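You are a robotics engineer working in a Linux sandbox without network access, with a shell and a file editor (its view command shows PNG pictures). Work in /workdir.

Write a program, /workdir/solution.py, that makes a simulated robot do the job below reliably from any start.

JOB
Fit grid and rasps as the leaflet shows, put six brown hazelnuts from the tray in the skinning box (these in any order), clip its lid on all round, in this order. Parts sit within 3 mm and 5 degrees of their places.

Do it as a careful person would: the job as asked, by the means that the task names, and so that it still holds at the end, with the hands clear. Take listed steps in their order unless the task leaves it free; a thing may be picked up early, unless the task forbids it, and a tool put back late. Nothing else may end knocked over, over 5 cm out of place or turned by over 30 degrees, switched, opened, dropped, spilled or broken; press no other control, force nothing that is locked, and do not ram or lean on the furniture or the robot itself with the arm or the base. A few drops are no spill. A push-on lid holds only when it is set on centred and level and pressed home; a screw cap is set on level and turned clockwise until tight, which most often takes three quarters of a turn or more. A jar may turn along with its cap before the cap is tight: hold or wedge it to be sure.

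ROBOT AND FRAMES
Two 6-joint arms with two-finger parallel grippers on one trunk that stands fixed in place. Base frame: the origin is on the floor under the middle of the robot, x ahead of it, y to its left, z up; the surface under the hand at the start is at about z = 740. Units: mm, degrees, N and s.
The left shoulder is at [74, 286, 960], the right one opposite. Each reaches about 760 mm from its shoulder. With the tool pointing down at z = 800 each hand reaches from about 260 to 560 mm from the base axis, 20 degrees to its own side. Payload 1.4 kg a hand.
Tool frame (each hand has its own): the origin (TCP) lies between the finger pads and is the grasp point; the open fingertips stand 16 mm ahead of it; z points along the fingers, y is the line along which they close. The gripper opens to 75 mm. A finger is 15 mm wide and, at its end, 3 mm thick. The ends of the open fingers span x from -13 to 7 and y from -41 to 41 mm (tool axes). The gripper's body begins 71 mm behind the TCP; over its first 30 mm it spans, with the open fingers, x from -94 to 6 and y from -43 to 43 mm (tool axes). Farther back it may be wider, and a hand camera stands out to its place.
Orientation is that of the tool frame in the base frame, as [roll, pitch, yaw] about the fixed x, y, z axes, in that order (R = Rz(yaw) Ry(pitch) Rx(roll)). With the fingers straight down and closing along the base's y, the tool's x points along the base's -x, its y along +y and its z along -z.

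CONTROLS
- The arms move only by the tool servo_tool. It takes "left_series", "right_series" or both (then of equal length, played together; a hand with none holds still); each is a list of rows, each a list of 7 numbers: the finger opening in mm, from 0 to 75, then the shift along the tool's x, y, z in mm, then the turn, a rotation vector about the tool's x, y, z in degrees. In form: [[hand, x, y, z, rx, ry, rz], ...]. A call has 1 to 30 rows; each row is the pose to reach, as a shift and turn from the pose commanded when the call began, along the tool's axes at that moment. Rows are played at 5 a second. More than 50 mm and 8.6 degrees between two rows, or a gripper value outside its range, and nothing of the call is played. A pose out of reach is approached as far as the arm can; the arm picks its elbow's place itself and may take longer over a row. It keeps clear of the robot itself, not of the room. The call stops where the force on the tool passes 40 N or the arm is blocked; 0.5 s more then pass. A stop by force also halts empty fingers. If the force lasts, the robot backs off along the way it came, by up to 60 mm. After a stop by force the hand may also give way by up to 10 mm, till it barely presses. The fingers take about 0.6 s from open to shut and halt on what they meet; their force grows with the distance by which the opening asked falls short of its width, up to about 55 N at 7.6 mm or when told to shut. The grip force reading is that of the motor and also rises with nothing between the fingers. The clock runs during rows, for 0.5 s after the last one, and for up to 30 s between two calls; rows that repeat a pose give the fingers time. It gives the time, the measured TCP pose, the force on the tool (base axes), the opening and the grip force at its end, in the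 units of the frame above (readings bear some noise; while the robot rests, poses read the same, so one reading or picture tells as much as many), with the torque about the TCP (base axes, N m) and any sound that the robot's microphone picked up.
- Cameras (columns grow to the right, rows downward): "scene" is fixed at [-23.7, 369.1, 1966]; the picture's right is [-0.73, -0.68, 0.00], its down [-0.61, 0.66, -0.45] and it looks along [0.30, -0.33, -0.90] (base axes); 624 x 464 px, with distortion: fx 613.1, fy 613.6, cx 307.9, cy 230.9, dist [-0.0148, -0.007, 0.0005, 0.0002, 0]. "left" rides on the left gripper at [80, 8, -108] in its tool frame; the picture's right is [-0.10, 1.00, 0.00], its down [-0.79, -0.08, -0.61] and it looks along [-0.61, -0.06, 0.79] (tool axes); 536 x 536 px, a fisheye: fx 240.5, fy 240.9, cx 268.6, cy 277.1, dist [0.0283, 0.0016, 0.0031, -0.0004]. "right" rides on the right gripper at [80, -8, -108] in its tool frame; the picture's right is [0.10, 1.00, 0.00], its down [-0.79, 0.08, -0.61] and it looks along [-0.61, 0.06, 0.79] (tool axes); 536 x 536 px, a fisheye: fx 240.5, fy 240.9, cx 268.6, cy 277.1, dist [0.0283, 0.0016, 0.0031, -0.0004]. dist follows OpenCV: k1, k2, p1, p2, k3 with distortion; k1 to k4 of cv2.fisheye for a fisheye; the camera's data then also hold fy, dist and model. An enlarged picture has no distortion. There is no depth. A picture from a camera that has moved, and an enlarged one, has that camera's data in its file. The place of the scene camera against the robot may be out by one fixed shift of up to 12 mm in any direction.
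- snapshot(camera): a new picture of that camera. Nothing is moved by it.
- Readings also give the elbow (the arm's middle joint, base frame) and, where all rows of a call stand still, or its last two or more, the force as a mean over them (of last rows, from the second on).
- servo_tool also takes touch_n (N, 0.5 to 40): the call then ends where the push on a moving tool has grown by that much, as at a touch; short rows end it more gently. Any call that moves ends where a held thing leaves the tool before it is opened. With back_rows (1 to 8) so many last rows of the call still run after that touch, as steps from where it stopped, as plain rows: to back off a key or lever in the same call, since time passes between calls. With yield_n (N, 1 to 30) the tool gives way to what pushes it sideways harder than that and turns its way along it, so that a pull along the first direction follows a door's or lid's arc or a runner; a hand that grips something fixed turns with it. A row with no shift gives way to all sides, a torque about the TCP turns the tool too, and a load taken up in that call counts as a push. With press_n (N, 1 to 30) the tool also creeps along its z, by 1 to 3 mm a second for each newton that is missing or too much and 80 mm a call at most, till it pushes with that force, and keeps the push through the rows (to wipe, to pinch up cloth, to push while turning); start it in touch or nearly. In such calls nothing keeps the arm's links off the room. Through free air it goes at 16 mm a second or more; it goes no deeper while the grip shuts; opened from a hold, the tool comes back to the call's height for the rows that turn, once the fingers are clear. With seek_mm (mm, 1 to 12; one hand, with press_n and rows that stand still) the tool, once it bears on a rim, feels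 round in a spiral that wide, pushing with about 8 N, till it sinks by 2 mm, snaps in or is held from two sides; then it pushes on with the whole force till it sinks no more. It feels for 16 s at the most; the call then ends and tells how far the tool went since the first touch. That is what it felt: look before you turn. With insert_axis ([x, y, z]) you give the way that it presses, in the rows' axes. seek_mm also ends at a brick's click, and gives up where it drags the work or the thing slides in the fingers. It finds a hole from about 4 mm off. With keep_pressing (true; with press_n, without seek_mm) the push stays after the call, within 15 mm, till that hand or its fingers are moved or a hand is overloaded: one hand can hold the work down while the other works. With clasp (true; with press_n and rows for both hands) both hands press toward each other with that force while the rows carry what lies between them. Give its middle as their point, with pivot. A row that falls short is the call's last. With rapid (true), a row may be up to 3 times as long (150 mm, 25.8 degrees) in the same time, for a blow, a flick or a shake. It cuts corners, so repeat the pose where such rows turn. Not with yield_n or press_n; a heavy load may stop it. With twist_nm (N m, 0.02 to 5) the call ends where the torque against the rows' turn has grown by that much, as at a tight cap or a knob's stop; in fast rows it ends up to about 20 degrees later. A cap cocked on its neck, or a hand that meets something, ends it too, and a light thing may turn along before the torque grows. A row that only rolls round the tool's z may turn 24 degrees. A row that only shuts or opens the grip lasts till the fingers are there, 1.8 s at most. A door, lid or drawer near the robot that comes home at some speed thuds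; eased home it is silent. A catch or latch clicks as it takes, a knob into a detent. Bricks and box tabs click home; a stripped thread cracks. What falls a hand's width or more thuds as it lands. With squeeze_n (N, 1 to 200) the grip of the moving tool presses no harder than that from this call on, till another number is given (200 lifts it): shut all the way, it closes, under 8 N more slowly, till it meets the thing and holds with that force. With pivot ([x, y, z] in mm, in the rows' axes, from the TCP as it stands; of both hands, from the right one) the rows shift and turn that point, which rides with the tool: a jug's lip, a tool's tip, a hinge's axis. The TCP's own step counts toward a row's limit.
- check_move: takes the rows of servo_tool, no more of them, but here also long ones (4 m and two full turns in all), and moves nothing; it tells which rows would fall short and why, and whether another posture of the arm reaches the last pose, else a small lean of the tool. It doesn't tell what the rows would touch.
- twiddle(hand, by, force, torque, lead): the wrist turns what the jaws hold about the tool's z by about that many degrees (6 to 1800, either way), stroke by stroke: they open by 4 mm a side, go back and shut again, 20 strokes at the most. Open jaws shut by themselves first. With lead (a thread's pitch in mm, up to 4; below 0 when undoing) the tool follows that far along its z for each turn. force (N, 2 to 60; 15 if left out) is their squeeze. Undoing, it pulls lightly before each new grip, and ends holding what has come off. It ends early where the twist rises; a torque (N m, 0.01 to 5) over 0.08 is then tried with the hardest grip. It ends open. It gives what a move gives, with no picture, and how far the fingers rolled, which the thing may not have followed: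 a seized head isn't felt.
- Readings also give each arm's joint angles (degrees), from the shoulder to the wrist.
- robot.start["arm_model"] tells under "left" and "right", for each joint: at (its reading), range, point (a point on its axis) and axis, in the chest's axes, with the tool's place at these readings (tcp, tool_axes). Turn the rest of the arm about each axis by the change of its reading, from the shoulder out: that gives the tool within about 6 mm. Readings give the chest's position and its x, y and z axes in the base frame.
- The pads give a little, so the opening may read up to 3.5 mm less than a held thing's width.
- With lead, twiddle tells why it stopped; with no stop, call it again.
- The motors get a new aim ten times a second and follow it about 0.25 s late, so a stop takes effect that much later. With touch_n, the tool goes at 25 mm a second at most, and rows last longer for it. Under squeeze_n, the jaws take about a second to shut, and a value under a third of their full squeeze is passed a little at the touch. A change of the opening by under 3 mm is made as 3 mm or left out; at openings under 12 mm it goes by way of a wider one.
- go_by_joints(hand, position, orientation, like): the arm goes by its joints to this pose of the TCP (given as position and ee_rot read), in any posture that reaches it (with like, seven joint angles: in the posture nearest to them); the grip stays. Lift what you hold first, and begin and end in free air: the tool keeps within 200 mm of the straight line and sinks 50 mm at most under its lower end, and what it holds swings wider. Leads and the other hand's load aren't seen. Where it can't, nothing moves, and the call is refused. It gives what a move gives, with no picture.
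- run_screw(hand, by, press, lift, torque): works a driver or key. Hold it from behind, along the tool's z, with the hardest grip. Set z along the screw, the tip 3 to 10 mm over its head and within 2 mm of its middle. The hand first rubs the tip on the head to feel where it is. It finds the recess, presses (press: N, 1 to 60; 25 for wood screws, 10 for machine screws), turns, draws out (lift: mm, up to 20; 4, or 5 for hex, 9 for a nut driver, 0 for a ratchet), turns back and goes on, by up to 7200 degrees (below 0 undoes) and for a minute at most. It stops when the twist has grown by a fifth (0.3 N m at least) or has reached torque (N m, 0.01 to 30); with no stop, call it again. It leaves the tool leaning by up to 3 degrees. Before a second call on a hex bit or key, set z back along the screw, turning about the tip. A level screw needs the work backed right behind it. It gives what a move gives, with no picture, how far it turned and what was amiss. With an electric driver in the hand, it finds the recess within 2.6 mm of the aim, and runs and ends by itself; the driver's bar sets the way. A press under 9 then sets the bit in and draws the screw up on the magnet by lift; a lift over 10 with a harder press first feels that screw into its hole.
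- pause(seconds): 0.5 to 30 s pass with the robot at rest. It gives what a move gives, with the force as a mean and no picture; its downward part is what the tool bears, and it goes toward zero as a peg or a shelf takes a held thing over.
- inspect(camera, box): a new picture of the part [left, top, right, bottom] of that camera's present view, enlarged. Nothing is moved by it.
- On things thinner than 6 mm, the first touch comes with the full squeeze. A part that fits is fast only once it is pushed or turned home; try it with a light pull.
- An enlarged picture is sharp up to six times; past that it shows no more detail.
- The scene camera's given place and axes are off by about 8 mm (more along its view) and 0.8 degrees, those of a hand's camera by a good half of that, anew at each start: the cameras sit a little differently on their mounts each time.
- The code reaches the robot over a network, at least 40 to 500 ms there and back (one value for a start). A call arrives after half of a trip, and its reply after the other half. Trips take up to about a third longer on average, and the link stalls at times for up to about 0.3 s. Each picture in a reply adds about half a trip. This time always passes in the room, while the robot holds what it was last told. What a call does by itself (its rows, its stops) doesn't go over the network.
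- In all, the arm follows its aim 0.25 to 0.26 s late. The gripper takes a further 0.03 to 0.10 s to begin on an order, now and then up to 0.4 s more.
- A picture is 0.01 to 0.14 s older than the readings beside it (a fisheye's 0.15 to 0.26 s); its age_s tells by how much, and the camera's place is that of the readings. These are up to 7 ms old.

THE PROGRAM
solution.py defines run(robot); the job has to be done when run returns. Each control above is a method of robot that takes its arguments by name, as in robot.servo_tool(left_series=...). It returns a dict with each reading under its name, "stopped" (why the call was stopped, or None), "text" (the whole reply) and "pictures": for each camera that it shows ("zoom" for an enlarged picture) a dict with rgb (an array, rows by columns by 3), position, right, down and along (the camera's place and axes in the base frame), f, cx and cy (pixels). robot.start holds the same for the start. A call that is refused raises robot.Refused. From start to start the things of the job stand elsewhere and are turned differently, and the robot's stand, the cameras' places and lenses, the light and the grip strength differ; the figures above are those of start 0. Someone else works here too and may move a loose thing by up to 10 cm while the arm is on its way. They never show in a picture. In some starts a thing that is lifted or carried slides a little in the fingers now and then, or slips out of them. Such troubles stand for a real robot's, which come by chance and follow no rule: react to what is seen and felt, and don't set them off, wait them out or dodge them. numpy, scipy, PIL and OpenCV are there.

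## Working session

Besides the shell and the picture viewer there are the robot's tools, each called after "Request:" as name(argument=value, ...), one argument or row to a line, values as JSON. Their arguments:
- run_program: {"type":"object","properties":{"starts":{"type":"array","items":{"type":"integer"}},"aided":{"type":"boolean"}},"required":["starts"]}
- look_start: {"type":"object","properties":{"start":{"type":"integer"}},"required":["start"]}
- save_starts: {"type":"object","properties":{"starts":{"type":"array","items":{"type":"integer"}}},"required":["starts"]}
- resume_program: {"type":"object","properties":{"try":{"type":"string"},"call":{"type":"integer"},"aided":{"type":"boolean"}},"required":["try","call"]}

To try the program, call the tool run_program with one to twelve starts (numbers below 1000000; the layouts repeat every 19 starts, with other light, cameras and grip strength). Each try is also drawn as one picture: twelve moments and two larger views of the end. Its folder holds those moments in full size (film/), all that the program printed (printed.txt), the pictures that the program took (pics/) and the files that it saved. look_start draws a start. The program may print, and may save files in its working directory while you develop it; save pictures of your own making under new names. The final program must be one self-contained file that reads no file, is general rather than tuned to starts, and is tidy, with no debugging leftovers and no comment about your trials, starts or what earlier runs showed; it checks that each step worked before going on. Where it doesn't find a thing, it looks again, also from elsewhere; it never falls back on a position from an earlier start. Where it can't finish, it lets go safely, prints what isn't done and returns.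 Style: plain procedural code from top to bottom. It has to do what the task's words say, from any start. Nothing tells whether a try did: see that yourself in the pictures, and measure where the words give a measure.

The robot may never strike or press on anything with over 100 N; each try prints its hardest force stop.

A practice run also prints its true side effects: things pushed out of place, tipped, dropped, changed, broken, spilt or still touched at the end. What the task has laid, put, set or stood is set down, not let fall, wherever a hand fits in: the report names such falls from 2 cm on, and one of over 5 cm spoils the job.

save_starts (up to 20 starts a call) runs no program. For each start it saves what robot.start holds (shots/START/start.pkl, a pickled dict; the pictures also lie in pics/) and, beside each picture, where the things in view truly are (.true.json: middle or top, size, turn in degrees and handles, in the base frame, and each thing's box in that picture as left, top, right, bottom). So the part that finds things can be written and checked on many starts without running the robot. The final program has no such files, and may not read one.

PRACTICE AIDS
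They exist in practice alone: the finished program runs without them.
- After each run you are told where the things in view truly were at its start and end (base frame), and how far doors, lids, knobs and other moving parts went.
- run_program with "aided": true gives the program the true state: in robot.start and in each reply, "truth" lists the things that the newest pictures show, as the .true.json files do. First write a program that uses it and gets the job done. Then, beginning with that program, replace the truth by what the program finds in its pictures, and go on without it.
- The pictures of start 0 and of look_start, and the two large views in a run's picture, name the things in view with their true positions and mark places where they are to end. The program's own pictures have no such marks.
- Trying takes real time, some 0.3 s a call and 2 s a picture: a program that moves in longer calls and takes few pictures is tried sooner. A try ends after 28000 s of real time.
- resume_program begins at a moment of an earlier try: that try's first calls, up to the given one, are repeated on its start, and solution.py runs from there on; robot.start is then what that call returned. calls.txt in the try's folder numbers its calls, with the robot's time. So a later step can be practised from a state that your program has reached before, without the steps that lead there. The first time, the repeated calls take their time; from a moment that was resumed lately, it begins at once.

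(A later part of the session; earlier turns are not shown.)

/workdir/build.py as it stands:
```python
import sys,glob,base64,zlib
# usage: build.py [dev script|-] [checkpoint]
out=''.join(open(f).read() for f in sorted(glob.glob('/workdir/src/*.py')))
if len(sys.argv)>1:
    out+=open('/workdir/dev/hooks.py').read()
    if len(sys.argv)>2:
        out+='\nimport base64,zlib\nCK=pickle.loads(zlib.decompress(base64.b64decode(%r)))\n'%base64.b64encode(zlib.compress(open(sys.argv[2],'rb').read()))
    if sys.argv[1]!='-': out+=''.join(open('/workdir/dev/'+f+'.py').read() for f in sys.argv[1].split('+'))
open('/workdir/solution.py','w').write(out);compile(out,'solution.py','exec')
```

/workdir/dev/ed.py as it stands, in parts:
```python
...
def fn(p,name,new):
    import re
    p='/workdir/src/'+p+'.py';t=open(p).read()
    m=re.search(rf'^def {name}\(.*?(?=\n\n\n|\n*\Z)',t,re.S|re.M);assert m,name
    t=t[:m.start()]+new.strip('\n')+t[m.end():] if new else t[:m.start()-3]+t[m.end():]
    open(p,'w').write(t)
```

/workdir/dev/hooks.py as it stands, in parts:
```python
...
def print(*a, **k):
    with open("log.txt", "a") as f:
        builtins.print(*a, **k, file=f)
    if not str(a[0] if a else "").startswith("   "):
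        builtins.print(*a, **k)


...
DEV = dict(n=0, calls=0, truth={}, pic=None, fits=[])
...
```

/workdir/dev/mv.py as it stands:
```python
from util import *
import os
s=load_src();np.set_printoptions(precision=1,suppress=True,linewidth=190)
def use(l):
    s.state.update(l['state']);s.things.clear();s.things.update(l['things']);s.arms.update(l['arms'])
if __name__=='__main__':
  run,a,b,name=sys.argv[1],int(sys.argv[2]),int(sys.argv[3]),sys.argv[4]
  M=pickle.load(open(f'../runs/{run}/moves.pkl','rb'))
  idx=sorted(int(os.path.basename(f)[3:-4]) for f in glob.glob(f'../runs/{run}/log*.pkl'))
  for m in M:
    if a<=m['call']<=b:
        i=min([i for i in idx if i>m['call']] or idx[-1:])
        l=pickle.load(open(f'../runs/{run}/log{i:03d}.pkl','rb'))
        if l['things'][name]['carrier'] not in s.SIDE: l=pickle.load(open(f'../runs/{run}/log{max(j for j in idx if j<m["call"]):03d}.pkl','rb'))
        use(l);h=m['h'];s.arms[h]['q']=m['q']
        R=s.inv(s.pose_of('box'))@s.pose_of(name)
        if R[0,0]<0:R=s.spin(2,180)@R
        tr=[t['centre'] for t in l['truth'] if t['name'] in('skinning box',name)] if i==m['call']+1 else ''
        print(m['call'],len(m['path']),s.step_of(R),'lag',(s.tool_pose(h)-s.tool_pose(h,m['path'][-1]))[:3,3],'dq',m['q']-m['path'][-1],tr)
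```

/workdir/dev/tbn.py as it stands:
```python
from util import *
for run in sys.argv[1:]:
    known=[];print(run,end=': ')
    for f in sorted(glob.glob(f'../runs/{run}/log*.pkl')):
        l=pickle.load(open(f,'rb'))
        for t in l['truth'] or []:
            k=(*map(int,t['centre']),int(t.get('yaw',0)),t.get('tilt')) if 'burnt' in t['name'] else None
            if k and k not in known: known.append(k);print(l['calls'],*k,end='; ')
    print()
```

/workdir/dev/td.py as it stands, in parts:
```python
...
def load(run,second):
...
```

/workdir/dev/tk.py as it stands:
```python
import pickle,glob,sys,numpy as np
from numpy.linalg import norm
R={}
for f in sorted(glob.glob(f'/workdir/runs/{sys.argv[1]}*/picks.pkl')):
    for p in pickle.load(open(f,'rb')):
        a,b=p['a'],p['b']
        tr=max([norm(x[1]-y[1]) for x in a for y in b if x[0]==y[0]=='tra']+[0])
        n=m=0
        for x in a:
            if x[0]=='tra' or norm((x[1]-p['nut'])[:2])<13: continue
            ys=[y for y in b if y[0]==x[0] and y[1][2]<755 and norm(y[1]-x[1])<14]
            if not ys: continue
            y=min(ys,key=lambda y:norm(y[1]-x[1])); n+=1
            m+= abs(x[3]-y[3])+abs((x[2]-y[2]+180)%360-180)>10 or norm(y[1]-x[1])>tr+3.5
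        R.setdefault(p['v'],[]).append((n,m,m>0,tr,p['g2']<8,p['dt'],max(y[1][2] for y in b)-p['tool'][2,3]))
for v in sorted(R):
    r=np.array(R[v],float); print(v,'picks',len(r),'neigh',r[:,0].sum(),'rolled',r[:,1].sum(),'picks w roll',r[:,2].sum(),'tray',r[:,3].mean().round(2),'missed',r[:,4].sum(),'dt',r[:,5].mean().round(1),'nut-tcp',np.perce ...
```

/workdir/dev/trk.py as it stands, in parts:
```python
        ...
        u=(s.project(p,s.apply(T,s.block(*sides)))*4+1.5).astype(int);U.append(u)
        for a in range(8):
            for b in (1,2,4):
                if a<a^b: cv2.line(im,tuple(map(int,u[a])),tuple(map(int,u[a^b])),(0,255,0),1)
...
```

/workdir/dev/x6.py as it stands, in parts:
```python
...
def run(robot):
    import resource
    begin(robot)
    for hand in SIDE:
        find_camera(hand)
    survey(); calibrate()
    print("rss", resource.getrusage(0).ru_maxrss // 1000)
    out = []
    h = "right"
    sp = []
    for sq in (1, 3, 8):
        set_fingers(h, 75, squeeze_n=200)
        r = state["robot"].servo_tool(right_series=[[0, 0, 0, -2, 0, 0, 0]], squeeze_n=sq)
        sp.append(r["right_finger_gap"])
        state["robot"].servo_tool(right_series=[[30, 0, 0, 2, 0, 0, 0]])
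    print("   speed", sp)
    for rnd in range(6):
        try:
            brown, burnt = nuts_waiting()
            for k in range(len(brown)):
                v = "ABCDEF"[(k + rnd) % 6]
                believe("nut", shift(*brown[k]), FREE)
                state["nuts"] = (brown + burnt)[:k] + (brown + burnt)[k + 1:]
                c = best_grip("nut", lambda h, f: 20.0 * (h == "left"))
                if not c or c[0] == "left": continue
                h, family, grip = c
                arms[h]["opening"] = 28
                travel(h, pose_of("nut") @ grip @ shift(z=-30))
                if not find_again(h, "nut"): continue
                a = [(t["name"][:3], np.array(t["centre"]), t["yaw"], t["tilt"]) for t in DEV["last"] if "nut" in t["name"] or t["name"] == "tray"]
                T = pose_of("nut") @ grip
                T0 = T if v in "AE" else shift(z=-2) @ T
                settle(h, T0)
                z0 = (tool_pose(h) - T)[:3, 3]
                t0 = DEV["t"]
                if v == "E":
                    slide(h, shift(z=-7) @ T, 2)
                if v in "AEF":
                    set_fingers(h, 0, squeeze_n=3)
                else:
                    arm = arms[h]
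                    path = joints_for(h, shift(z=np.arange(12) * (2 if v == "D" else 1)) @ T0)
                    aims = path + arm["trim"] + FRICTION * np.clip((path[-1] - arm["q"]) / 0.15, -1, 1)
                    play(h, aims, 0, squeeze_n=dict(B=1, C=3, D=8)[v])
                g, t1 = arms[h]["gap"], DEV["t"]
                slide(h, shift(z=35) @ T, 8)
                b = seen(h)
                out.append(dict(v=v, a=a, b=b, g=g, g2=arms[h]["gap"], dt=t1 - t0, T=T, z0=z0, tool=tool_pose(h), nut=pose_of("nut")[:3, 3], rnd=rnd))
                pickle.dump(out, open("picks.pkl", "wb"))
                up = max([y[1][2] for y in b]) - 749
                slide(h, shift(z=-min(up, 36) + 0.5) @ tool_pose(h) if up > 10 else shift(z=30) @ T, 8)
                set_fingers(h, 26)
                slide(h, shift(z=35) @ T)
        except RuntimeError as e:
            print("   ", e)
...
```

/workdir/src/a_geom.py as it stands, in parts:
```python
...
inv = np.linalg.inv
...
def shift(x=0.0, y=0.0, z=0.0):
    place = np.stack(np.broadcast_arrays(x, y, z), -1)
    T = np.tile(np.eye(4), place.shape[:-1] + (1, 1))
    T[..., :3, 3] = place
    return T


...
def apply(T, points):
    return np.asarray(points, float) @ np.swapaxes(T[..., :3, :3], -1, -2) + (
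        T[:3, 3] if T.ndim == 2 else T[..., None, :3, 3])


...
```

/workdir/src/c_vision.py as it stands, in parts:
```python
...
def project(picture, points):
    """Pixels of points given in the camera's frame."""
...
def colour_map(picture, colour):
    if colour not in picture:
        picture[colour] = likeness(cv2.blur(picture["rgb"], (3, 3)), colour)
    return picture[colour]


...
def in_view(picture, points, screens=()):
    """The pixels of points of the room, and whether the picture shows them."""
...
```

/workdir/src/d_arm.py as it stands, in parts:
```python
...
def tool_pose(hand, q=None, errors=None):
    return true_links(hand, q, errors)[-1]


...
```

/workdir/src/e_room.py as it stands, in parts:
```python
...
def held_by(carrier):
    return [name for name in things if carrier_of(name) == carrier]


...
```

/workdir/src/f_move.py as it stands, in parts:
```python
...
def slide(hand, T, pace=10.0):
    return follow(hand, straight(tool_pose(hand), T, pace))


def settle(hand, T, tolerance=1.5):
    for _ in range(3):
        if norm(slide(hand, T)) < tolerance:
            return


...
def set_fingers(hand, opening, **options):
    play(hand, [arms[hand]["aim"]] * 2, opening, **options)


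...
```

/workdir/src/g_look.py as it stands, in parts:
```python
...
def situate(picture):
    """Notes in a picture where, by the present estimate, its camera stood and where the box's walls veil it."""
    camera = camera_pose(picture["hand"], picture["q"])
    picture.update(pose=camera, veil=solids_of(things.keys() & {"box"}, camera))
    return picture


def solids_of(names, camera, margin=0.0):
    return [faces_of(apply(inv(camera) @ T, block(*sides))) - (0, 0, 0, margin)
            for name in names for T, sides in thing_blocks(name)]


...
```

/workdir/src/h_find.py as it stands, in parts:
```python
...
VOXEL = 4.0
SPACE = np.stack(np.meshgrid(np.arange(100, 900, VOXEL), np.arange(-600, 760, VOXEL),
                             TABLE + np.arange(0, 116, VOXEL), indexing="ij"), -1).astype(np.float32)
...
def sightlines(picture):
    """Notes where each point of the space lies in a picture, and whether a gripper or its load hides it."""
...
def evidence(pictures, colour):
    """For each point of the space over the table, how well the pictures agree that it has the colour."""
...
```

```bash
cd /workdir && sed -n '1,/^def find_nuts/p' src/c_vision.py; cat dev/td2.py
```

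```text
# ------------------------------------------------------------------ fitting a shape to a picture

def project(picture, points):
    """Pixels of points given in the camera's frame."""
    x, y, z = np.moveaxis(np.asarray(points, float), -1, 0)
    if picture.get("model") == "fisheye":
        radius = np.hypot(x, y) + 1e-9
        angle = np.arctan2(radius, z)
        scale = angle * np.polyval([*picture["dist"][::-1], 1], angle ** 2) / radius
    else:
        scale = 1 / np.maximum(z, 1e-3)
    return np.stack([x * scale * picture["f"] + picture["cx"],
                     y * scale * picture.get("fy", picture["f"]) + picture["cy"]], -1)


def in_picture(picture, pixels, margin=3):
    height, width = picture["rgb"].shape[:2]
    inside = np.all((pixels > margin) & (pixels < (width - 1 - margin, height - 1 - margin)), axis=-1)
    if picture.get("model") == "fisheye":
        inside &= norm(pixels - (picture["cx"], picture["cy"]), axis=-1) < 0.485 * width - margin
    return inside


def sample(image, pixels):
    count = pixels.size // 2
    rows = np.resize(pixels.astype(np.float32), (1 + count // 1000, 1000, 2))
    values = cv2.remap(image, rows, None, cv2.INTER_LINEAR, borderMode=cv2.BORDER_REPLICATE)
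    return values.reshape((-1,) + image.shape[2:])[:count].reshape(pixels.shape[:-1] + image.shape[2:])


def ramp(value, low, high):
    return np.clip((value - low) / (high - low), 0, 1)


def likeness(rgb, colour):
    """How much each pixel has the given colour, from 0 to 1."""
    r, g, b = np.moveaxis(rgb.astype(np.float32) + 4, -1, 0)
    if colour == "teal":
        return ramp(np.minimum(g, b) / r, 1.15, 1.4)
    if colour == "orange":
        r = r * (1 + 0.22 * ramp(r, 235, 259))
        return ramp(b / r, 0.56, 0.38) * ramp(g / r, 0.78, 0.66) * ramp(r, 50, 90)
    if colour == "glare":
        return ramp(r, 235, 252) * ramp(b / r, 0.9, 0.8)
    if colour == "warm":
        return np.maximum(likeness(rgb, "orange"), 0.6 * likeness(rgb, "glare"))
    if colour == "brown":
        return ramp((g + b) / r, 1.7, 1.25)
    if colour == "reddish":
        return ramp(g / r, 0.79, 0.68)
    if colour == "dark":
        return ramp(np.maximum(r, b), 130, 90) * ramp(abs(r - b), 45, 25)
    if colour == "walnut":
        return ramp(g, 95, 65) * ramp(g / r, 0.92, 0.84) * ramp(r - b, 110, 80)
    if colour == "pale":
        return ramp(b / r, 0.64, 0.82)
    return ramp(b / r, 0.45, 1.0)


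def fading(rgb, colour):
    """How much each pixel may be the given colour washed out by glare."""
    r, g, b = np.moveaxis(rgb + 4, -1, 0)
    tint = dict(teal=np.minimum(g, b) / r, warm=np.sqrt(r / b)).get(colour, 0)
    return 0.7 * ramp(np.maximum(r, g), 180, 220) * ramp(tint, 1.04, 1.12)


def colour_map(picture, colour):
    if colour not in picture:
        picture[colour] = likeness(cv2.blur(picture["rgb"], (3, 3)), colour)
    return picture[colour]


def blocked(eye, points, solids, reach=1.0):
    """Whether the rays from the eye to the points (times reach) pass through one of the solids."""
    hit = np.zeros(len(points), bool)
    for faces in solids:
        rate = (points - eye) @ faces[:, :3].T
        at = -(faces[:, :3] @ eye + faces[:, 3]) / np.where(rate == 0, 1e-12, rate)
        enter = np.where(rate < 0, at, 0).max(1)
        leave = np.where(rate >= 0, at, reach).min(1)
        hit |= enter < np.minimum(leave, reach)
    return hit


def visible_edges(picture, model, T, screens=(), outline_only=False):
    """The pieces of edge that the camera sees of a model at pose T. Screens are solids in the camera's frame."""
    eye = inv(T)[:3, 3]
    middle, half, first, second = (model[key] for key in ("middle", "half", "first", "second"))
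    ray = middle - eye
    facing = [(normal * ray).sum(1) < 0 for normal in (first, second)]
    out = unit(np.cross(half, ray))
    out[(out * (first + second)).sum(1) < 0] *= -1
    outline = facing[0] != facing[1]
    inner = (facing[0] | facing[1]) & (outline | ((first * second).sum(1) < 0.5))
    for end in (-0.7, 0.7):
        at = middle + end * half
        outline[outline] = ~blocked(eye, (at + 0.8 * out)[outline], model["faces"], 9.0)
        if not outline_only and not model["clear"]:
            inner[inner] = ~blocked(eye, (at + 0.2 * (first + second))[inner], model["faces"])
    keep = outline if outline_only else outline | inner | ~first.any(1)
    keep = keep & in_picture(picture, project(picture, apply(T, middle)), 5)
    for end in (-1, 1):
        keep[keep] = ~blocked(np.zeros(3), apply(T, (middle + end * half)[keep]), screens)
    middle, half, out = middle[keep], half[keep], out[keep]
    pixel = project(picture, apply(T, middle))
    along = (project(picture, apply(T, middle + half)) - project(picture, apply(T, middle - half))) / 2
    across = unit(along[:, ::-1] * (1, -1))
    scale = ((project(picture, apply(T, middle + out)) - pixel) * across).sum(1)
    motion = np.moveaxis(project(picture, apply(T @ step_pose(0.01 * np.eye(6)), middle)) - pixel, 0, -1) * 100
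    return dict(pixel=pixel, along=along, across=across * np.sign(scale)[:, None], scale=abs(scale),
                motion=motion, outline=outline[keep], veiled=blocked(np.zeros(3), apply(T, middle), picture["veil"]))


def edge_candidates(picture, model, edges, reach):
    """For each piece, the offsets (pixels) and strengths of the four best steps in colour across it."""
    offsets = np.arange(-reach - 3, reach + 3.1, 0.5)
    spots = (edges["pixel"][:, None, None] + offsets[:, None, None] * edges["across"][:, None, None]
             + np.linspace(-0.7, 0.7, 9)[:, None] * edges["along"][:, None, None])
    profile = sample(picture["float"], spots).mean(2)
    slope = profile[:, 7:-3] + profile[:, 6:-4] - profile[:, 4:-6] - profile[:, 3:-7]
    strength = norm(slope, axis=2) / 3
    weight = strength / (strength + 4)
    haze = 0.75 * profile.min((1, 2)) * (edges["veiled"] & (not model["clear"]))
    like = np.maximum(likeness(profile - haze[:, None, None], model["colour"]), fading(profile, model["colour"]))
    inside, outside = like[:, :-10], like[:, 10:]
    if model["clear"]:
        weight *= np.where(edges["outline"][:, None], 0.6 + 0.4 * ramp(inside - outside, 0, 0.1), 0.6)
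    else:
        weight *= np.where(edges["outline"][:, None], 0.05 + 0.3 * inside + 0.65 * ramp(inside - outside, 0, 0.6),
                           0.5 * np.minimum(inside, outside))
    before, here, after = strength[:, :-2], strength[:, 1:-1], strength[:, 2:]
    weight = weight[:, 1:-1] * ((here > before) & (here >= after) & (here > 1.0))
    place = offsets[6:-6] + 0.25 * (after - before) / np.maximum(2 * here - before - after, 1e-6)
    best = np.argsort(-weight, axis=1)[:, :4]
    return np.clip(np.take_along_axis(place, best, 1), -99, 99), np.take_along_axis(weight, best, 1)


def refine(picture, model, T, cover, screens=(), reaches=(4.0, 3.0, 2.0, 1.2, 1.2)):
    """Pulls a pose (model to camera) onto the picture's edges. Gives it, its covariance and the share found."""
    start, prior = T, inv(cover)
    for reach in reaches:
        edges = visible_edges(picture, model, T, screens)
        if len(edges["pixel"]) < 8:
            return dict(T=T, share=0.0)
        scale = np.median(edges["scale"])
        place, weight = edge_candidates(picture, model, edges, max(2, round(reach * scale)))
        J = np.einsum("nij,ni->nj", edges["motion"], edges["across"])
        step, gone = np.zeros(6), step_of(inv(start) @ T)
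        for width in np.geomspace(max(0.6 * reach * scale, 1.0), max(0.25 * reach * scale, 0.8), 6):
            miss = place - (J @ step)[:, None]
            vote = weight * np.exp(-0.5 * (miss / width) ** 2)
            trust = vote.sum(1) / (vote.sum(1) + 0.15)
            pull = (vote * miss).sum(1) / (vote.sum(1) + 1e-9)
            information = J.T @ (J * trust[:, None]) / width ** 2
            step += np.linalg.solve(information + prior, J.T @ (trust * pull) / width ** 2 - prior @ (gone + step))
        T = T @ step_pose(step)
    found = vote.max(1) > 0.12
    counted = edges["outline"] & (found | ~edges["veiled"]) | model["clear"]
    cover = inv(information + np.eye(6) / 400)
    return dict(T=T, bias=cover @ prior @ (gone + step), cover=cover, merit=found.sum() * found.mean() ** 2,
                share=found[counted].sum() / max(counted.sum(), 12), edges=edges, found=found)


def search(picture, model, T, spread, screens=(), rounds=(12.0, 6.0, 3.0)):
    """Moves a pose within the spread (six columns of steps) till its outline encloses the model's colour."""
    random, model = np.random.default_rng(0), model.get("rough", model)
    like = colour_map(picture, model["colour"])
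    mean, cover, score = np.zeros(6), np.eye(6), -1.0
    for blur in rounds:
        here = mean
        edges = visible_edges(picture, model, T @ step_pose(spread @ here), screens, True)
        if len(edges["pixel"]) < 8:
            return T, -1.0
        size = max(1.0, blur * np.median(edges["scale"]) / 2)
        soft = cv2.GaussianBlur(like, (0, 0), size * 0.8)
        for _ in range(4):
            tries = random.multivariate_normal(mean, cover, 400)
            spots = edges["pixel"] + np.einsum("nij,kj->kni", edges["motion"] @ spread, tries - here)
            gain = sample(soft, spots - size * edges["across"]) - sample(soft, spots + size * edges["across"])
            scores = gain.mean(1) - 0.003 * (tries ** 2).sum(1)
            best = tries[np.argsort(-scores)[:30]]
            mean, cover, score = best.mean(0), 0.7 * np.cov(best.T) + 0.3 * cover, scores.max()
    return T @ step_pose(spread @ mean), score


def in_view(picture, points, screens=()):
    """The pixels of points of the room, and whether the picture shows them."""
    rays = apply(inv(picture["pose"]), points)
    pixels = project(picture, rays)
    shown = in_picture(picture, pixels)
    shown[shown] = ~blocked(np.zeros(3), rays[shown], [*picture["grippers"], *screens])
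    return pixels, shown


def find_nuts(pictures, places, colour, least=0.4):
from td import *
for run in sys.argv[1:]:
    P,seen=load(run,0);s.things.clear();t0=time.time()
    s.state.update(calibrated=False);s.state.pop('table',0);s.state.pop('leaflet',0)
    s.survey_pictures=lambda:[s.sightlines(p) for p in P]
    try:s.survey()
    except RuntimeError as e:print(e)
    print(run,'%.0f'%(time.time()-t0),' | '.join(n[:4]+' '+err(s.kind_of(n),s.pose_of(n),seen) for n in s.things),'| leaf',err('leaflet',s.state['leaflet'],seen),flush=True)
```

```bash
cd /workdir/dev && cat ed.py | head -30; python3 - <<'E'
from ed import *
fn('h_find','sightlines','''def sightlines(picture):
    """Notes the number of the pixel that shows each point of the space, or 0 where a gripper or its load hides it."""
    loads = solids_of(held_by("left") + held_by("right"), situate(picture)["pose"], 5)
    coarse = SPACE[::3, ::3, ::3]
    shown = in_view(picture, coarse.reshape(-1, 3) + VOXEL, loads)[1].reshape(coarse.shape[:3])
    picture["cells"] = shown[np.ix_(*(np.arange(n) // 3 for n in SPACE.shape[:3]))].astype(np.int32)
    for cells, slab in zip(picture["cells"], SPACE):
        column, row = project(picture, apply(inv(picture["pose"]), slab)).round().astype(int).T
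        cells *= np.ravel_multi_index((row.T, column.T), picture["rgb"].shape[:2], "clip")
    return picture
''')
fn('h_find','evidence','''def evidence(pictures, colour):
    """For each point of the space over the table, how well the pictures agree that it has the colour."""
    total, count, least = np.float32([[0], [0], [1]])
    for picture in pictures:
        like = cv2.GaussianBlur(colour_map(picture, colour), (0, 0), 1.2).ravel()[picture["cells"]]
        shown = picture["cells"] > 0
        total, count, least = total + like * shown, count + shown, np.minimum(least, np.where(shown, like, least))
    doubt = np.maximum(0.3, min(2, len(pictures)) - count)
    return (0.7 * total + 0.3 * least * count + 0.5 * doubt * (colour == "pale")) / (count + doubt)
''')
E
cd /workdir && python3 build.py && cd dev && cat td.py | head -20; /usr/bin/time -v python3 td2.py 022_start22 022_start23 022_start34 2>&1 | grep -E "^022|Maximum res|Error|line"
```

```text
def ed(p,*pairs):
    p='/workdir/src/'+p+'.py' if '/' not in p else p
    t=open(p).read()
    for a,b in zip(pairs[::2],pairs[1::2]):
        assert t.count(a)==1,(p,t.count(a),a)
        t=t.replace(a,b)
    open(p,'w').write(t)
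def fn(p,name,new):
    import re
    p='/workdir/src/'+p+'.py';t=open(p).read()
    m=re.search(rf'^def {name}\(.*?(?=\n\n\n|\n*\Z)',t,re.S|re.M);assert m,name
    t=t[:m.start()]+new.strip('\n')+t[m.end():] if new else t[:m.start()-3]+t[m.end():]
    open(p,'w').write(t)
from mv import *
import time
TN={"skinning box":"box","grid":"grid","skinning box lid":"lid","rasp plate":"rasp","plate rack":"rack","tray":"tray","leaflet":"leaflet"}
def load(run,second):
    L=[pickle.load(open(f,'rb')) for f in sorted(glob.glob(f'../runs/{run}/log0[0-4]*.pkl'))]
    seen=[]
    for l in L:
        for t in l['truth'] or []:
            if t['name'] in TN and not any(t['name']==o['name'] and s.norm(np.subtract(t['centre'],o['centre']))<4 for o in seen): seen.append(t)
    L=[l for l in L if l['pic'].get('model')=='fisheye' and l['arms'][l['pic']['hand']]['gap']>70 and l['calls']>2]
    L=L[6:12] if second else L[:6]
    use(L[-1])
    return [dict(l['pic'],q=l['arms'][l['pic']['hand']]['q'],float=l['pic']['rgb'].astype(np.float32)) for l in L],seen
def err(kind,T,seen):
    c=s.apply(T,{'rasp':(10,0,28),'leaflet':(96,0,133)}.get(kind,(0,0,0)));out=[]
    for t in seen:
        if TN[t['name']]==kind:
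            d=c-t['centre'];d=d if kind=='rasp' else d[:2]
            out.append((s.norm(d),f"{'/'.join('%.0f'%v for v in d)} a{s.wrap(s.yaw_of(T)-t['yaw']-{'rasp':180,'leaflet':90}.get(kind,0),360 if kind in('rasp','leaflet') else 180):.0f}"+(f" t{s.tilt_of(T):.0f}:{t['tilt']}" if kind=='rasp' else '')))
    return min(out)[1] if out else f'?{T[:2,3].round()}'
bash: line 226: /usr/bin/time: No such file or directory
```

```bash
cd /workdir/dev && echo "import resource;print('rss',resource.getrusage(0).ru_maxrss//1000)" >> td2.py && python3 td2.py 022_start22 022_start23 022_start34 2>&1 | tail; cd .. && python3 - <<'E'
t=open('dev/x6.py').read()
a=t.index('    h = "right"');b=t.index('    for rnd')
t=t[:a]+t[b:]
t=t.replace('range(6):\n        try','range(8):\n        try')
a=t.index('                T0 = T if');b=t.index('                g, t1')
t=t[:a]+'''                up, sq = dict(A=(2, 3), B=(3.5, 3), C=(5, 3), D=(2, 15), E=(3.5, 15), F=(3.5, 6))[v]
                T = shift(z=up) @ T
                settle(h, T)
                z0 = (tool_pose(h) - T)[:3, 3]
                t0 = DEV["t"]
                set_fingers(h, 0, squeeze_n=sq)
'''+t[b:]
t=t.replace('''                slide(h, shift(z=35) @ T, 8)
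''','''                slide(h, shift(z=10) @ T, 4)
                set_fingers(h, 0, squeeze_n=15)
                slide(h, shift(z=35) @ T, 8)
''')
open('dev/x7.py','w').write(t)
E
python3 build.py x7
```

```text
022_start22 13 lid -7/3 a1 | grid -5/-1 a1 | box -4/1 a0 | tray -5/-1 a-0 | rack -8/-11 a6 | firs -4/-0/1 a1 t3:0 | seco -5/10/15 a-1 t120:56 | leaf -6/-3 a0
022_start23 13 lid -11/-1 a0 | grid -10/-4 a-0 | box -9/-4 a-0 | tray -12/-5 a0 | rack -17/2 a3 | firs -11/-5/0 a-2 t1:0 | seco -13/-5/0 a-0 t6:0 | leaf -11/-5 a-1
022_start34 14 lid -3/8 a0 | grid 1/11 a0 | box 1/8 a1 | tray 2/0 a0 | rack -3/0 a8 | firs 5/3/0 a1 t0:0 | seco 3/2/-0 a0 t0:0 | leaf 9/4 a1
rss 348
```

Request:
run_program(
  starts=[2,7,12,14,15,17],
  aided=true,
)

```text
start 2: the program ran to its end; ended at 972 s after 623 calls; force stops 0; side effects: none; picture: runs/026_start2/film.png
truly, at the start (base frame, mm): skinning box middle [503.0, 54.0, 775.0], turned 77.0 degrees; grid middle [330.0, 64.0, 764.0], turned -102.0 degrees; rasp plate middle [532.0, -182.0, 776.0], turned -88.0 degrees; rasp plate middle [555.0, -237.0, 776.0], turned 79.0 degrees; brown hazelnut middle [387.0, -189.0, 749.0], turned -103.0 degrees; skinning box inside top [503.0, 54.0, 755.0], turned 77.0 degrees; brown hazelnut middle [381.0, -226.0, 749.0], turned 149.0 degrees; brown hazelnut middle [325.0, -222.0, 749.0], turned 14.0 degrees; brown hazelnut middle [358.0, -165.0, 749.0], turned -66.0 degrees; brown hazelnut middle [356.0, -204.0, 749.0], turned 125.0 degrees; brown hazelnut middle [328.0, -139.0, 749.0], turned 122.0 degrees; skinning box lid middle [398.0, 302.0, 757.0], turned 111.0 degrees; burnt hazelnut middle [321.0, -181.0, 749.0], turned 176.0 degrees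; tray middle [353.0, -185.0, 748.0], turned -92.0 degrees; burnt hazelnut middle [387.0, -147.0, 749.0], turned -119.0 degrees; skinning box left clip middle [435.0, 206.0, 746.0], turned to 0.0 degrees (shut 0.0, open 90.0)
truly, at the end (base frame, mm): skinning box middle [503.0, 54.0, 775.0], turned 77.0 degrees; grid middle [330.0, 64.0, 764.0], turned -102.0 degrees; rasp plate middle [532.0, -182.0, 776.0], turned -88.0 degrees; rasp plate middle [555.0, -237.0, 776.0], turned 79.0 degrees; brown hazelnut middle [386.0, -200.0, 749.0], turned -135.0 degrees; skinning box inside top [503.0, 54.0, 755.0], turned 77.0 degrees; brown hazelnut middle [339.0, -204.0, 749.0], turned 66.0 degrees; brown hazelnut middle [331.0, -128.0, 749.0], turned 171.0 degrees; brown hazelnut middle [375.0, -167.0, 749.0], turned -129.0 degrees; brown hazelnut middle [382.0, -224.0, 749.0], turned 148.0 degrees; brown hazelnut middle [320.0, -212.0, 750.0], turned 22.0 degrees; skinning box lid middle [398.0, 302.0, 757.0], turned 111.0 degrees; burnt hazelnut middle [321.0, -181.0, 749.0], turned 176.0 degrees; tray middle [353.0, -185.0, 748.0], turned -92.0 degrees; burnt hazelnut middle [387.0, -146.0, 749.0], turned -119.0 degrees; plate rack middle [533.0, -214.0, 759.0], turned -88.0 degrees
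truly, parts that move: skinning box left clip turns from 0 (shut) to 90 (open) degrees: 0 at the start, 0 to 0 on the way, 0 at the end; skinning box back clip turns from 0 (shut) to 90 (open) degrees: 0 at the start, 0 to 0 on the way, 0 at the end; skinning box front clip turns from 0 (shut) to 90 (open) degrees: 0 at the start, 0 to 0 on the way, 0 at the end; skinning box right clip turns from 0 (shut) to 90 (open) degrees: 0 at the start, 0 to 0 on the way, 0 at the end
rss 410

start 7: the program ran to its end; ended at 980 s after 637 calls; force stops 0; side effects: none; picture: runs/026_start7/film.png
truly, at the start (base frame, mm): skinning box middle [435.0, -76.0, 775.0], turned -1.0 degrees; grid middle [334.0, 91.0, 764.0], turned -24.0 degrees; rasp plate middle [281.0, -78.0, 768.0], turned -14.0 degrees; rasp plate middle [487.0, -275.0, 776.0], turned -113.0 degrees; brown hazelnut middle [339.0, -291.0, 749.0], turned 154.0 degrees; skinning box inside top [435.0, -76.0, 755.0], turned -1.0 degrees; brown hazelnut middle [277.0, -211.0, 749.0], turned 127.0 degrees; brown hazelnut middle [309.0, -233.0, 749.0], turned -60.0 degrees; brown hazelnut middle [282.0, -293.0, 749.0], turned 19.0 degrees; brown hazelnut middle [341.0, -254.0, 749.0], turned -97.0 degrees; brown hazelnut middle [311.0, -273.0, 749.0], turned 131.0 degrees; skinning box lid middle [382.0, 259.0, 757.0], turned -14.0 degrees; burnt hazelnut middle [274.0, -253.0, 749.0], turned -178.0 degrees; tray middle [307.0, -254.0, 748.0], turned -86.0 degrees; burnt hazelnut middle [337.0, -212.0, 749.0], turned -113.0 degrees; plate rack middle [498.0, -249.0, 759.0], turned -113.0 degrees
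truly, at the end (base frame, mm): skinning box middle [435.0, -76.0, 775.0], turned -1.0 degrees; grid middle [334.0, 91.0, 764.0], turned -24.0 degrees; rasp plate middle [281.0, -78.0, 768.0], turned -14.0 degrees; rasp plate middle [487.0, -275.0, 776.0], turned -113.0 degrees; brown hazelnut middle [347.0, -256.0, 749.0], turned -97.0 degrees; skinning box inside top [435.0, -76.0, 755.0], turned -1.0 degrees; brown hazelnut middle [274.0, -205.0, 749.0], turned 125.0 degrees; brown hazelnut middle [317.0, -229.0, 749.0], turned -108.0 degrees; brown hazelnut middle [276.0, -307.0, 749.0], turned 19.0 degrees; brown hazelnut middle [330.0, -289.0, 749.0], turned 148.0 degrees; brown hazelnut middle [314.0, -262.0, 749.0], turned 140.0 degrees; skinning box lid middle [382.0, 259.0, 757.0], turned -14.0 degrees; burnt hazelnut middle [274.0, -253.0, 749.0], turned -178.0 degrees; tray middle [307.0, -254.0, 748.0], turned -86.0 degrees; burnt hazelnut middle [337.0, -212.0, 749.0], turned -113.0 degrees; plate rack middle [498.0, -249.0, 759.0], turned -113.0 degrees
truly, parts that move: skinning box front clip turns from 0 (shut) to 90 (open) degrees: 0 at the start, 0 to 0 on the way, 0 at the end; skinning box left clip turns from 0 (shut) to 90 (open) degrees: 0 at the start, 0 to 0 on the way, 0 at the end; skinning box back clip turns from 0 (shut) to 90 (open) degrees: 0 at the start, 0 to 0 on the way, 0 at the end; skinning box right clip turns from 0 (shut) to 90 (open) degrees: 0 at the start, 0 to 0 on the way, 0 at the end
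rss 412

start 12: the program ran to its end; ended at 1262 s after 644 calls; force stops 0; side effects: none; picture: runs/026_start12/film.png
truly, at the start (base frame, mm): skinning box middle [572.0, -30.0, 775.0], turned 85.0 degrees; grid middle [417.0, 54.0, 764.0], turned -101.0 degrees; rasp plate middle [607.0, -163.0, 776.0], turned -100.0 degrees; rasp plate middle [640.0, -326.0, 768.0], turned -82.0 degrees; brown hazelnut middle [401.0, -205.0, 749.0], turned -66.0 degrees; skinning box inside top [572.0, -30.0, 755.0], turned 85.0 degrees; brown hazelnut middle [371.0, -179.0, 749.0], turned 122.0 degrees; brown hazelnut middle [424.0, -266.0, 749.0], turned 149.0 degrees; brown hazelnut middle [430.0, -229.0, 749.0], turned -103.0 degrees; brown hazelnut middle [368.0, -262.0, 749.0], turned 14.0 degrees; brown hazelnut middle [398.0, -244.0, 749.0], turned 125.0 degrees; skinning box lid middle [476.0, 251.0, 757.0], turned 116.0 degrees; burnt hazelnut middle [364.0, -221.0, 749.0], turned 176.0 degrees; tray middle [396.0, -225.0, 748.0], turned -92.0 degrees; burnt hazelnut middle [430.0, -187.0, 749.0], turned -119.0 degrees; skinning box right clip middle [431.0, 344.0, 746.0], turned to 0.0 degrees (shut 0.0, open 90.0)
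truly, at the end (base frame, mm): skinning box middle [572.0, -30.0, 775.0], turned 85.0 degrees; grid middle [417.0, 54.0, 764.0], turned -101.0 degrees; rasp plate middle [607.0, -163.0, 776.0], turned -100.0 degrees; rasp plate middle [640.0, -326.0, 768.0], turned -82.0 degrees; brown hazelnut middle [424.0, -227.0, 749.0], turned -92.0 degrees; skinning box inside top [572.0, -30.0, 755.0], turned 85.0 degrees; brown hazelnut middle [366.0, -179.0, 749.0], turned 104.0 degrees; brown hazelnut middle [370.0, -253.0, 749.0], turned -19.0 degrees; brown hazelnut middle [407.0, -191.0, 749.0], turned -74.0 degrees; brown hazelnut middle [419.0, -251.0, 749.0], turned 83.0 degrees; brown hazelnut middle [422.0, -270.0, 749.0], turned -172.0 degrees; skinning box lid middle [476.0, 251.0, 757.0], turned 116.0 degrees; tray middle [396.0, -225.0, 748.0], turned -92.0 degrees; burnt hazelnut middle [364.0, -221.0, 749.0], turned 176.0 degrees; burnt hazelnut middle [430.0, -187.0, 749.0], turned -119.0 degrees; plate rack middle [582.0, -219.0, 759.0], turned -91.0 degrees
truly, parts that move: skinning box right clip turns from 0 (shut) to 90 (open) degrees: 0 at the start, 0 to 0 on the way, 0 at the end; skinning box back clip turns from 0 (shut) to 90 (open) degrees: 0 at the start, 0 to 0 on the way, 0 at the end; skinning box left clip turns from 0 (shut) to 90 (open) degrees: 0 at the start, 0 to 0 on the way, 0 at the end; skinning box front clip turns from 0 (shut) to 90 (open) degrees: 0 at the start, 0 to 0 on the way, 0 at the end
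rss 412

start 14: the program ran to its end; ended at 1180 s after 610 calls; force stops 0; side effects: none; picture: runs/026_start14/film.png
truly, at the start (base frame, mm): skinning box middle [487.0, 126.0, 775.0], turned -98.0 degrees; grid middle [326.0, 177.0, 764.0], turned -165.0 degrees; rasp plate middle [536.0, -44.0, 776.0], turned -89.0 degrees; rasp plate middle [526.0, -172.0, 768.0], turned 74.0 degrees; brown hazelnut middle [380.0, -125.0, 749.0], turned 151.0 degrees; skinning box inside top [487.0, 126.0, 755.0], turned -98.0 degrees; brown hazelnut middle [354.0, -64.0, 749.0], turned -63.0 degrees; brown hazelnut middle [323.0, -123.0, 749.0], turned 16.0 degrees; brown hazelnut middle [323.0, -41.0, 749.0], turned 124.0 degrees; brown hazelnut middle [384.0, -87.0, 749.0], turned -100.0 degrees; brown hazelnut middle [353.0, -104.0, 749.0], turned 127.0 degrees; skinning box lid middle [456.0, 370.0, 757.0], turned 158.0 degrees; burnt hazelnut middle [318.0, -82.0, 749.0], turned 179.0 degrees; tray middle [350.0, -85.0, 748.0], turned -90.0 degrees; burnt hazelnut middle [382.0, -45.0, 749.0], turned -116.0 degrees; plate rack middle [537.0, -76.0, 759.0], turned -89.0 degrees
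truly, at the end (base frame, mm): skinning box middle [487.0, 126.0, 775.0], turned -98.0 degrees; grid middle [326.0, 177.0, 764.0], turned -165.0 degrees; rasp plate middle [536.0, -44.0, 776.0], turned -89.0 degrees; rasp plate middle [526.0, -172.0, 768.0], turned 74.0 degrees; brown hazelnut middle [392.0, -95.0, 750.0], turned -156.0 degrees; skinning box inside top [487.0, 126.0, 755.0], turned -98.0 degrees; brown hazelnut middle [330.0, -95.0, 749.0], turned -36.0 degrees; brown hazelnut middle [345.0, -47.0, 749.0], turned -41.0 degrees; brown hazelnut middle [328.0, -27.0, 749.0], turned 178.0 degrees; brown hazelnut middle [351.0, -107.0, 749.0], turned 128.0 degrees; brown hazelnut middle [378.0, -119.0, 749.0], turned 163.0 degrees; skinning box lid middle [456.0, 370.0, 757.0], turned 158.0 degrees; burnt hazelnut middle [323.0, -79.0, 749.0], turned 177.0 degrees; burnt hazelnut middle [383.0, -45.0, 749.0], turned -116.0 degrees; tray middle [351.0, -86.0, 748.0], turned -90.0 degrees; plate rack middle [537.0, -76.0, 759.0], turned -89.0 degrees
truly, parts that move: skinning box back clip turns from 0 (shut) to 90 (open) degrees: 0 at the start, 0 to 0 on the way, 0 at the end; skinning box right clip turns from 0 (shut) to 90 (open) degrees: 0 at the start, 0 to 0 on the way, 0 at the end; skinning box left clip turns from 0 (shut) to 90 (open) degrees: 0 at the start, 0 to 0 on the way, 0 at the end; skinning box front clip turns from 0 (shut) to 90 (open) degrees: 0 at the start, 0 to 0 on the way, 0 at the end
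rss 411

start 15: the program ran to its end; ended at 172 s after 71 calls; force stops 0; side effects: none; picture: runs/026_start15/film.png
truly, at the start (base frame, mm): skinning box middle [550.0, 98.0, 775.0], turned -91.0 degrees; grid middle [537.0, 314.0, 764.0], turned 75.0 degrees; rasp plate middle [529.0, -39.0, 776.0], turned -80.0 degrees; rasp plate middle [555.0, -155.0, 768.0], turned -79.0 degrees; brown hazelnut middle [391.0, -81.0, 749.0], turned -94.0 degrees; skinning box inside top [550.0, 98.0, 755.0], turned -91.0 degrees; brown hazelnut middle [362.0, -101.0, 749.0], turned 134.0 degrees; brown hazelnut middle [390.0, -118.0, 749.0], turned 158.0 degrees; brown hazelnut middle [358.0, -61.0, 749.0], turned -56.0 degrees; brown hazelnut middle [324.0, -41.0, 749.0], turned 131.0 degrees; brown hazelnut middle [334.0, -123.0, 749.0], turned 23.0 degrees; skinning box lid middle [348.0, 344.0, 757.0], turned -123.0 degrees; burnt hazelnut middle [324.0, -83.0, 749.0], turned -175.0 degrees; tray middle [357.0, -83.0, 748.0], turned -83.0 degrees; skinning box right clip middle [291.0, 258.0, 746.0], turned to 0.0 degrees (shut 0.0, open 90.0); burnt hazelnut middle [384.0, -39.0, 749.0], turned -110.0 degrees
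truly, at the end (base frame, mm): skinning box middle [550.0, 98.0, 775.0], turned -91.0 degrees; grid middle [537.0, 314.0, 764.0], turned 75.0 degrees; rasp plate middle [529.0, -39.0, 776.0], turned -80.0 degrees; rasp plate middle [555.0, -155.0, 768.0], turned -79.0 degrees; brown hazelnut middle [391.0, -81.0, 749.0], turned -94.0 degrees; skinning box inside top [550.0, 98.0, 755.0], turned -91.0 degrees; brown hazelnut middle [362.0, -101.0, 749.0], turned 134.0 degrees; brown hazelnut middle [390.0, -118.0, 749.0], turned 158.0 degrees; brown hazelnut middle [358.0, -61.0, 749.0], turned -56.0 degrees; brown hazelnut middle [324.0, -41.0, 749.0], turned 131.0 degrees; brown hazelnut middle [334.0, -123.0, 749.0], turned 23.0 degrees; skinning box lid middle [348.0, 344.0, 757.0], turned -123.0 degrees; tray middle [357.0, -83.0, 748.0], turned -83.0 degrees; burnt hazelnut middle [324.0, -83.0, 749.0], turned -175.0 degrees; burnt hazelnut middle [384.0, -39.0, 749.0], turned -110.0 degrees; plate rack middle [535.0, -71.0, 759.0], turned -80.0 degrees
truly, parts that move: skinning box right clip turns from 0 (shut) to 90 (open) degrees: 0 at the start, 0 to 0 on the way, 0 at the end; skinning box back clip turns from 0 (shut) to 90 (open) degrees: 0 at the start, 0 to 0 on the way, 0 at the end; skinning box front clip turns from 0 (shut) to 90 (open) degrees: 0 at the start, 0 to 0 on the way, 0 at the end; skinning box left clip turns from 0 (shut) to 90 (open) degrees: 0 at the start, 0 to 0 on the way, 0 at the end
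rss 414

start 17: the program ran to its end; ended at 1010 s after 632 calls; force stops 0; side effects: skin burnt2 was pushed out of place; picture: runs/026_start17/film.png
truly, at the start (base frame, mm): skinning box middle [525.0, -15.0, 775.0], turned -86.0 degrees; grid middle [376.0, -75.0, 764.0], turned -177.0 degrees; rasp plate middle [583.0, -194.0, 776.0], turned -85.0 degrees; rasp plate middle [584.0, -236.0, 776.0], turned 100.0 degrees; brown hazelnut middle [430.0, -224.0, 749.0], turned -62.0 degrees; skinning box inside top [525.0, -15.0, 755.0], turned -86.0 degrees; brown hazelnut middle [457.0, -284.0, 749.0], turned 152.0 degrees; brown hazelnut middle [400.0, -283.0, 749.0], turned 17.0 degrees; brown hazelnut middle [430.0, -264.0, 749.0], turned 128.0 degrees; brown hazelnut middle [399.0, -201.0, 749.0], turned 125.0 degrees; brown hazelnut middle [461.0, -247.0, 749.0], turned -99.0 degrees; skinning box lid middle [485.0, 242.0, 757.0], turned 113.0 degrees; burnt hazelnut middle [394.0, -243.0, 749.0], turned 180.0 degrees; tray middle [427.0, -245.0, 748.0], turned -89.0 degrees; burnt hazelnut middle [458.0, -204.0, 749.0], turned -115.0 degrees; skinning box back clip middle [417.0, 213.0, 746.0], turned to 0.0 degrees (shut 0.0, open 90.0)
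truly, at the end (base frame, mm): skinning box middle [525.0, -15.0, 775.0], turned -86.0 degrees; grid middle [376.0, -75.0, 764.0], turned -177.0 degrees; rasp plate middle [583.0, -194.0, 776.0], turned -85.0 degrees; rasp plate middle [584.0, -236.0, 776.0], turned 100.0 degrees; brown hazelnut middle [416.0, -270.0, 749.0], turned 107.0 degrees; skinning box inside top [525.0, -15.0, 755.0], turned -86.0 degrees; brown hazelnut middle [476.0, -261.0, 749.0], turned -134.0 degrees; brown hazelnut middle [429.0, -249.0, 750.0], turned 0.0 degrees; brown hazelnut middle [407.0, -177.0, 749.0], turned 152.0 degrees; brown hazelnut middle [452.0, -264.0, 750.0], turned -173.0 degrees; brown hazelnut middle [396.0, -277.0, 749.0], turned 18.0 degrees; skinning box lid middle [485.0, 242.0, 757.0], turned 113.0 degrees; burnt hazelnut middle [396.0, -243.0, 749.0], turned 179.0 degrees; tray middle [428.0, -245.0, 748.0], turned -89.0 degrees; burnt hazelnut middle [470.0, -231.0, 749.0], turned -177.0 degrees; plate rack middle [586.0, -226.0, 759.0], turned -85.0 degrees
truly, parts that move: skinning box back clip turns from 0 (shut) to 90 (open) degrees: 0 at the start, 0 to 0 on the way, 0 at the end; skinning box left clip turns from 0 (shut) to 90 (open) degrees: 0 at the start, 0 to 0 on the way, 0 at the end; skinning box right clip turns from 0 (shut) to 90 (open) degrees: 0 at the start, 0 to 0 on the way, 0 at the end; skinning box front clip turns from 0 (shut) to 90 (open) degrees: 0 at the start, 0 to 0 on the way, 0 at the end
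rss 414
```

```bash
cd /workdir; python3 dev/tk.py 026
```

```text
A picks 40 neigh 277.0 rolled 1.0 picks w roll 1.0 tray 0.0 missed 0.0 dt 2.4 nut-tcp [-14.7 -13.  -11.9]
B picks 39 neigh 270.0 rolled 1.0 picks w roll 1.0 tray 0.0 missed 0.0 dt 2.3 nut-tcp [-16.3 -14.6 -13.7]
C picks 40 neigh 277.0 rolled 0.0 picks w roll 0.0 tray 0.0 missed 0.0 dt 2.4 nut-tcp [-18.1 -16.  -14.8]
D picks 40 neigh 279.0 rolled 1.0 picks w roll 1.0 tray 0.0 missed 0.0 dt 2.3 nut-tcp [-14.7 -13.1 -11.8]
E picks 40 neigh 279.0 rolled 1.0 picks w roll 1.0 tray 0.04 missed 0.0 dt 2.2 nut-tcp [-16.1 -15.1 -13.6]
F picks 39 neigh 269.0 rolled 4.0 picks w roll 3.0 tray 0.03 missed 0.0 dt 2.2 nut-tcp [-16.3 -14.7 -13. ]
```

```bash
cd /workdir/dev && python3 tbn.py 026_start17 026_start14 | cut -c1-700; tail -n 30 ../runs/026_start15/log.txt | cut -c1-150
```

```text
026_start17: 1 394 -243 749 180 26; 1 458 -204 749 -115 26; 292 394 -242 749 180 26; 435 473 -231 749 -179 77; 435 395 -243 749 179 26; 508 396 -243 749 179 26; 508 470 -231 749 -177 79; 
026_start14: 1 318 -82 749 179 26; 1 382 -45 749 -116 26; 302 318 -83 749 179 26; 302 383 -45 749 -116 26; 421 326 -79 749 177 30; 577 323 -79 749 177 26; 
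    60 r second rasp: ok 0.85/17 s6 1.1 -0.8 0.3 -0.2 -0.3 -0.2
    60 r second rasp: ok 0.93/51 s18 -1.0 0.0 -0.3 0.1 0.7 0.3
    60 r second rasp: ok 0.90/43 s11 -5.9 5.0 -3.6 3.0 5.2 -1.6
    60 r second rasp: ok 0.81/18 s24 2.6 -1.2 -0.4 -1.1 -1.5 1.9
    60 r second rasp: ok 0.77/25 s7 -0.5 -1.5 0.9 -0.5 0.2 0.3
    60 r second rasp: ok 0.91/20 s13 -1.8 0.3 0.3 -0.0 0.6 -0.4
    60 r second rasp: ok 0.76/25 s20 1.0 0.1 -0.3 -0.1 -0.7 0.4
    60 r second rasp: ok 0.98/36 s3 -0.7 0.6 -0.4 4.2 0.7 -1.1
    60 r second rasp: ok 0.86/35 s9 -0.5 1.9 2.2 -1.9 0.4 -0.0
    60 r second rasp: ok 0.80/34 s2 0.3 0.2 0.4 -0.3 0.1 -0.1
    60 r second rasp: ok 0.71/11 s1 0.0 1.0 -0.7 -0.1 0.1 0.1
    60 r second rasp: ok 0.83/29 s0 0.4 0.3 -0.3 -0.1 0.1 -0.0
    60 r second rasp: ok 0.81/18 s0 0.7 -0.2 -1.0 0.5 -0.0 -0.7
    60 r second rasp: ok 0.73/22 s5 0.4 -1.9 2.8 -1.4 -0.3 0.2
    60 r second rasp: ok 0.67/19 s1 -0.2 0.6 0.6 -0.1 -0.1 -0.1
    60 r second rasp: ok 0.65/7 s1 -0.1 -0.7 -0.5 -0.0 -0.1 0.0
    60 r second rasp: ok 0.78/24 s0 -0.4 -0.1 -0.2 -0.0 -0.1 -0.1
rss 414
   65 l tray: ok 0.91/44 s3 1.4 -2.4 -0.7 -0.1 -0.3 0.0
    no free way was found for the arm
   67 l tray: ok 0.90/42 s1 0.3 -0.1 0.1 0.1 -0.1 -0.0
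   ! 69 None right hand out of reach, approached as far as the arm can: row 11 (row 11: the arm would meet the other arm; short by 14.0 mm and 1.0 deg
    the arm was stopped on its way
   ! 70 None right hand out of reach, approached as far as the arm can: row 1 (row 1: the arm would meet the other arm; short by 7.0 mm and 2.0 degree
    no free way was found for the arm
    no free way was found for the arm
    no free way was found for the arm
    no free way was found for the arm
    no free way was found for the arm
    no free way was found for the arm
```

```bash
cd /workdir/dev && grep -E "^   (> )?4(2[0-9]|3[0-9]) " ../runs/026_start17/log.txt; python3 - <<'E'
import pickle,glob
for f in sorted(glob.glob('../runs/026_start17/log4[23]*.pkl')):
    l=pickle.load(open(f,'rb')); print(l['calls'],[(t['name'][:3],*map(int,t['centre'])) for t in l['truth'] if 'nut' in t['name'] or t['name']=='tray'])
E
```

```text
   > 420 r miss -0.7 -0.4 -0.5 gap 25.6
   422 r tray: ok 0.86/35 s0 -0.3 0.1 0.1 0.1 0.0 0.0
   > 425 r miss 0.2 0.3 0.4 gap 28.7
   > 427 r miss 1.2 0.7 -0.0 gap 15.6
   > 429 r miss -0.2 -1.5 -0.7 gap 15.6
   > 431 r miss -0.7 0.5 0.7 gap 15.6
   > 433 r miss -0.3 0.3 -0.0 gap 26.4
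   > 436 r miss 0.3 -0.2 0.1 gap 26.4
   > 438 r miss 0.7 -0.5 0.6 gap 15.6
422 [('bro', 414, -270, 749), ('bro', 478, -255, 750), ('bro', 425, -237, 749), ('bro', 407, -184, 750), ('bro', 441, -250, 749), ('bro', 402, -282, 749), ('bur', 394, -242, 749), ('bur', 458, -204, 749), ('tra', 427, -245, 748)]
424 [('bro', 414, -270, 749), ('bro', 478, -255, 750), ('bro', 425, -237, 749), ('bro', 407, -184, 750), ('bro', 441, -250, 749), ('bro', 402, -282, 749), ('tra', 427, -245, 748), ('bur', 458, -204, 749), ('bur', 394, -242, 749)]
435 [('bro', 415, -267, 749), ('bro', 475, -259, 749), ('bro', 429, -238, 749), ('bro', 405, -183, 749), ('bro', 442, -250, 749), ('bro', 403, -283, 749), ('tra', 428, -245, 748), ('bur', 473, -231, 749), ('bur', 395, -243, 749)]
```

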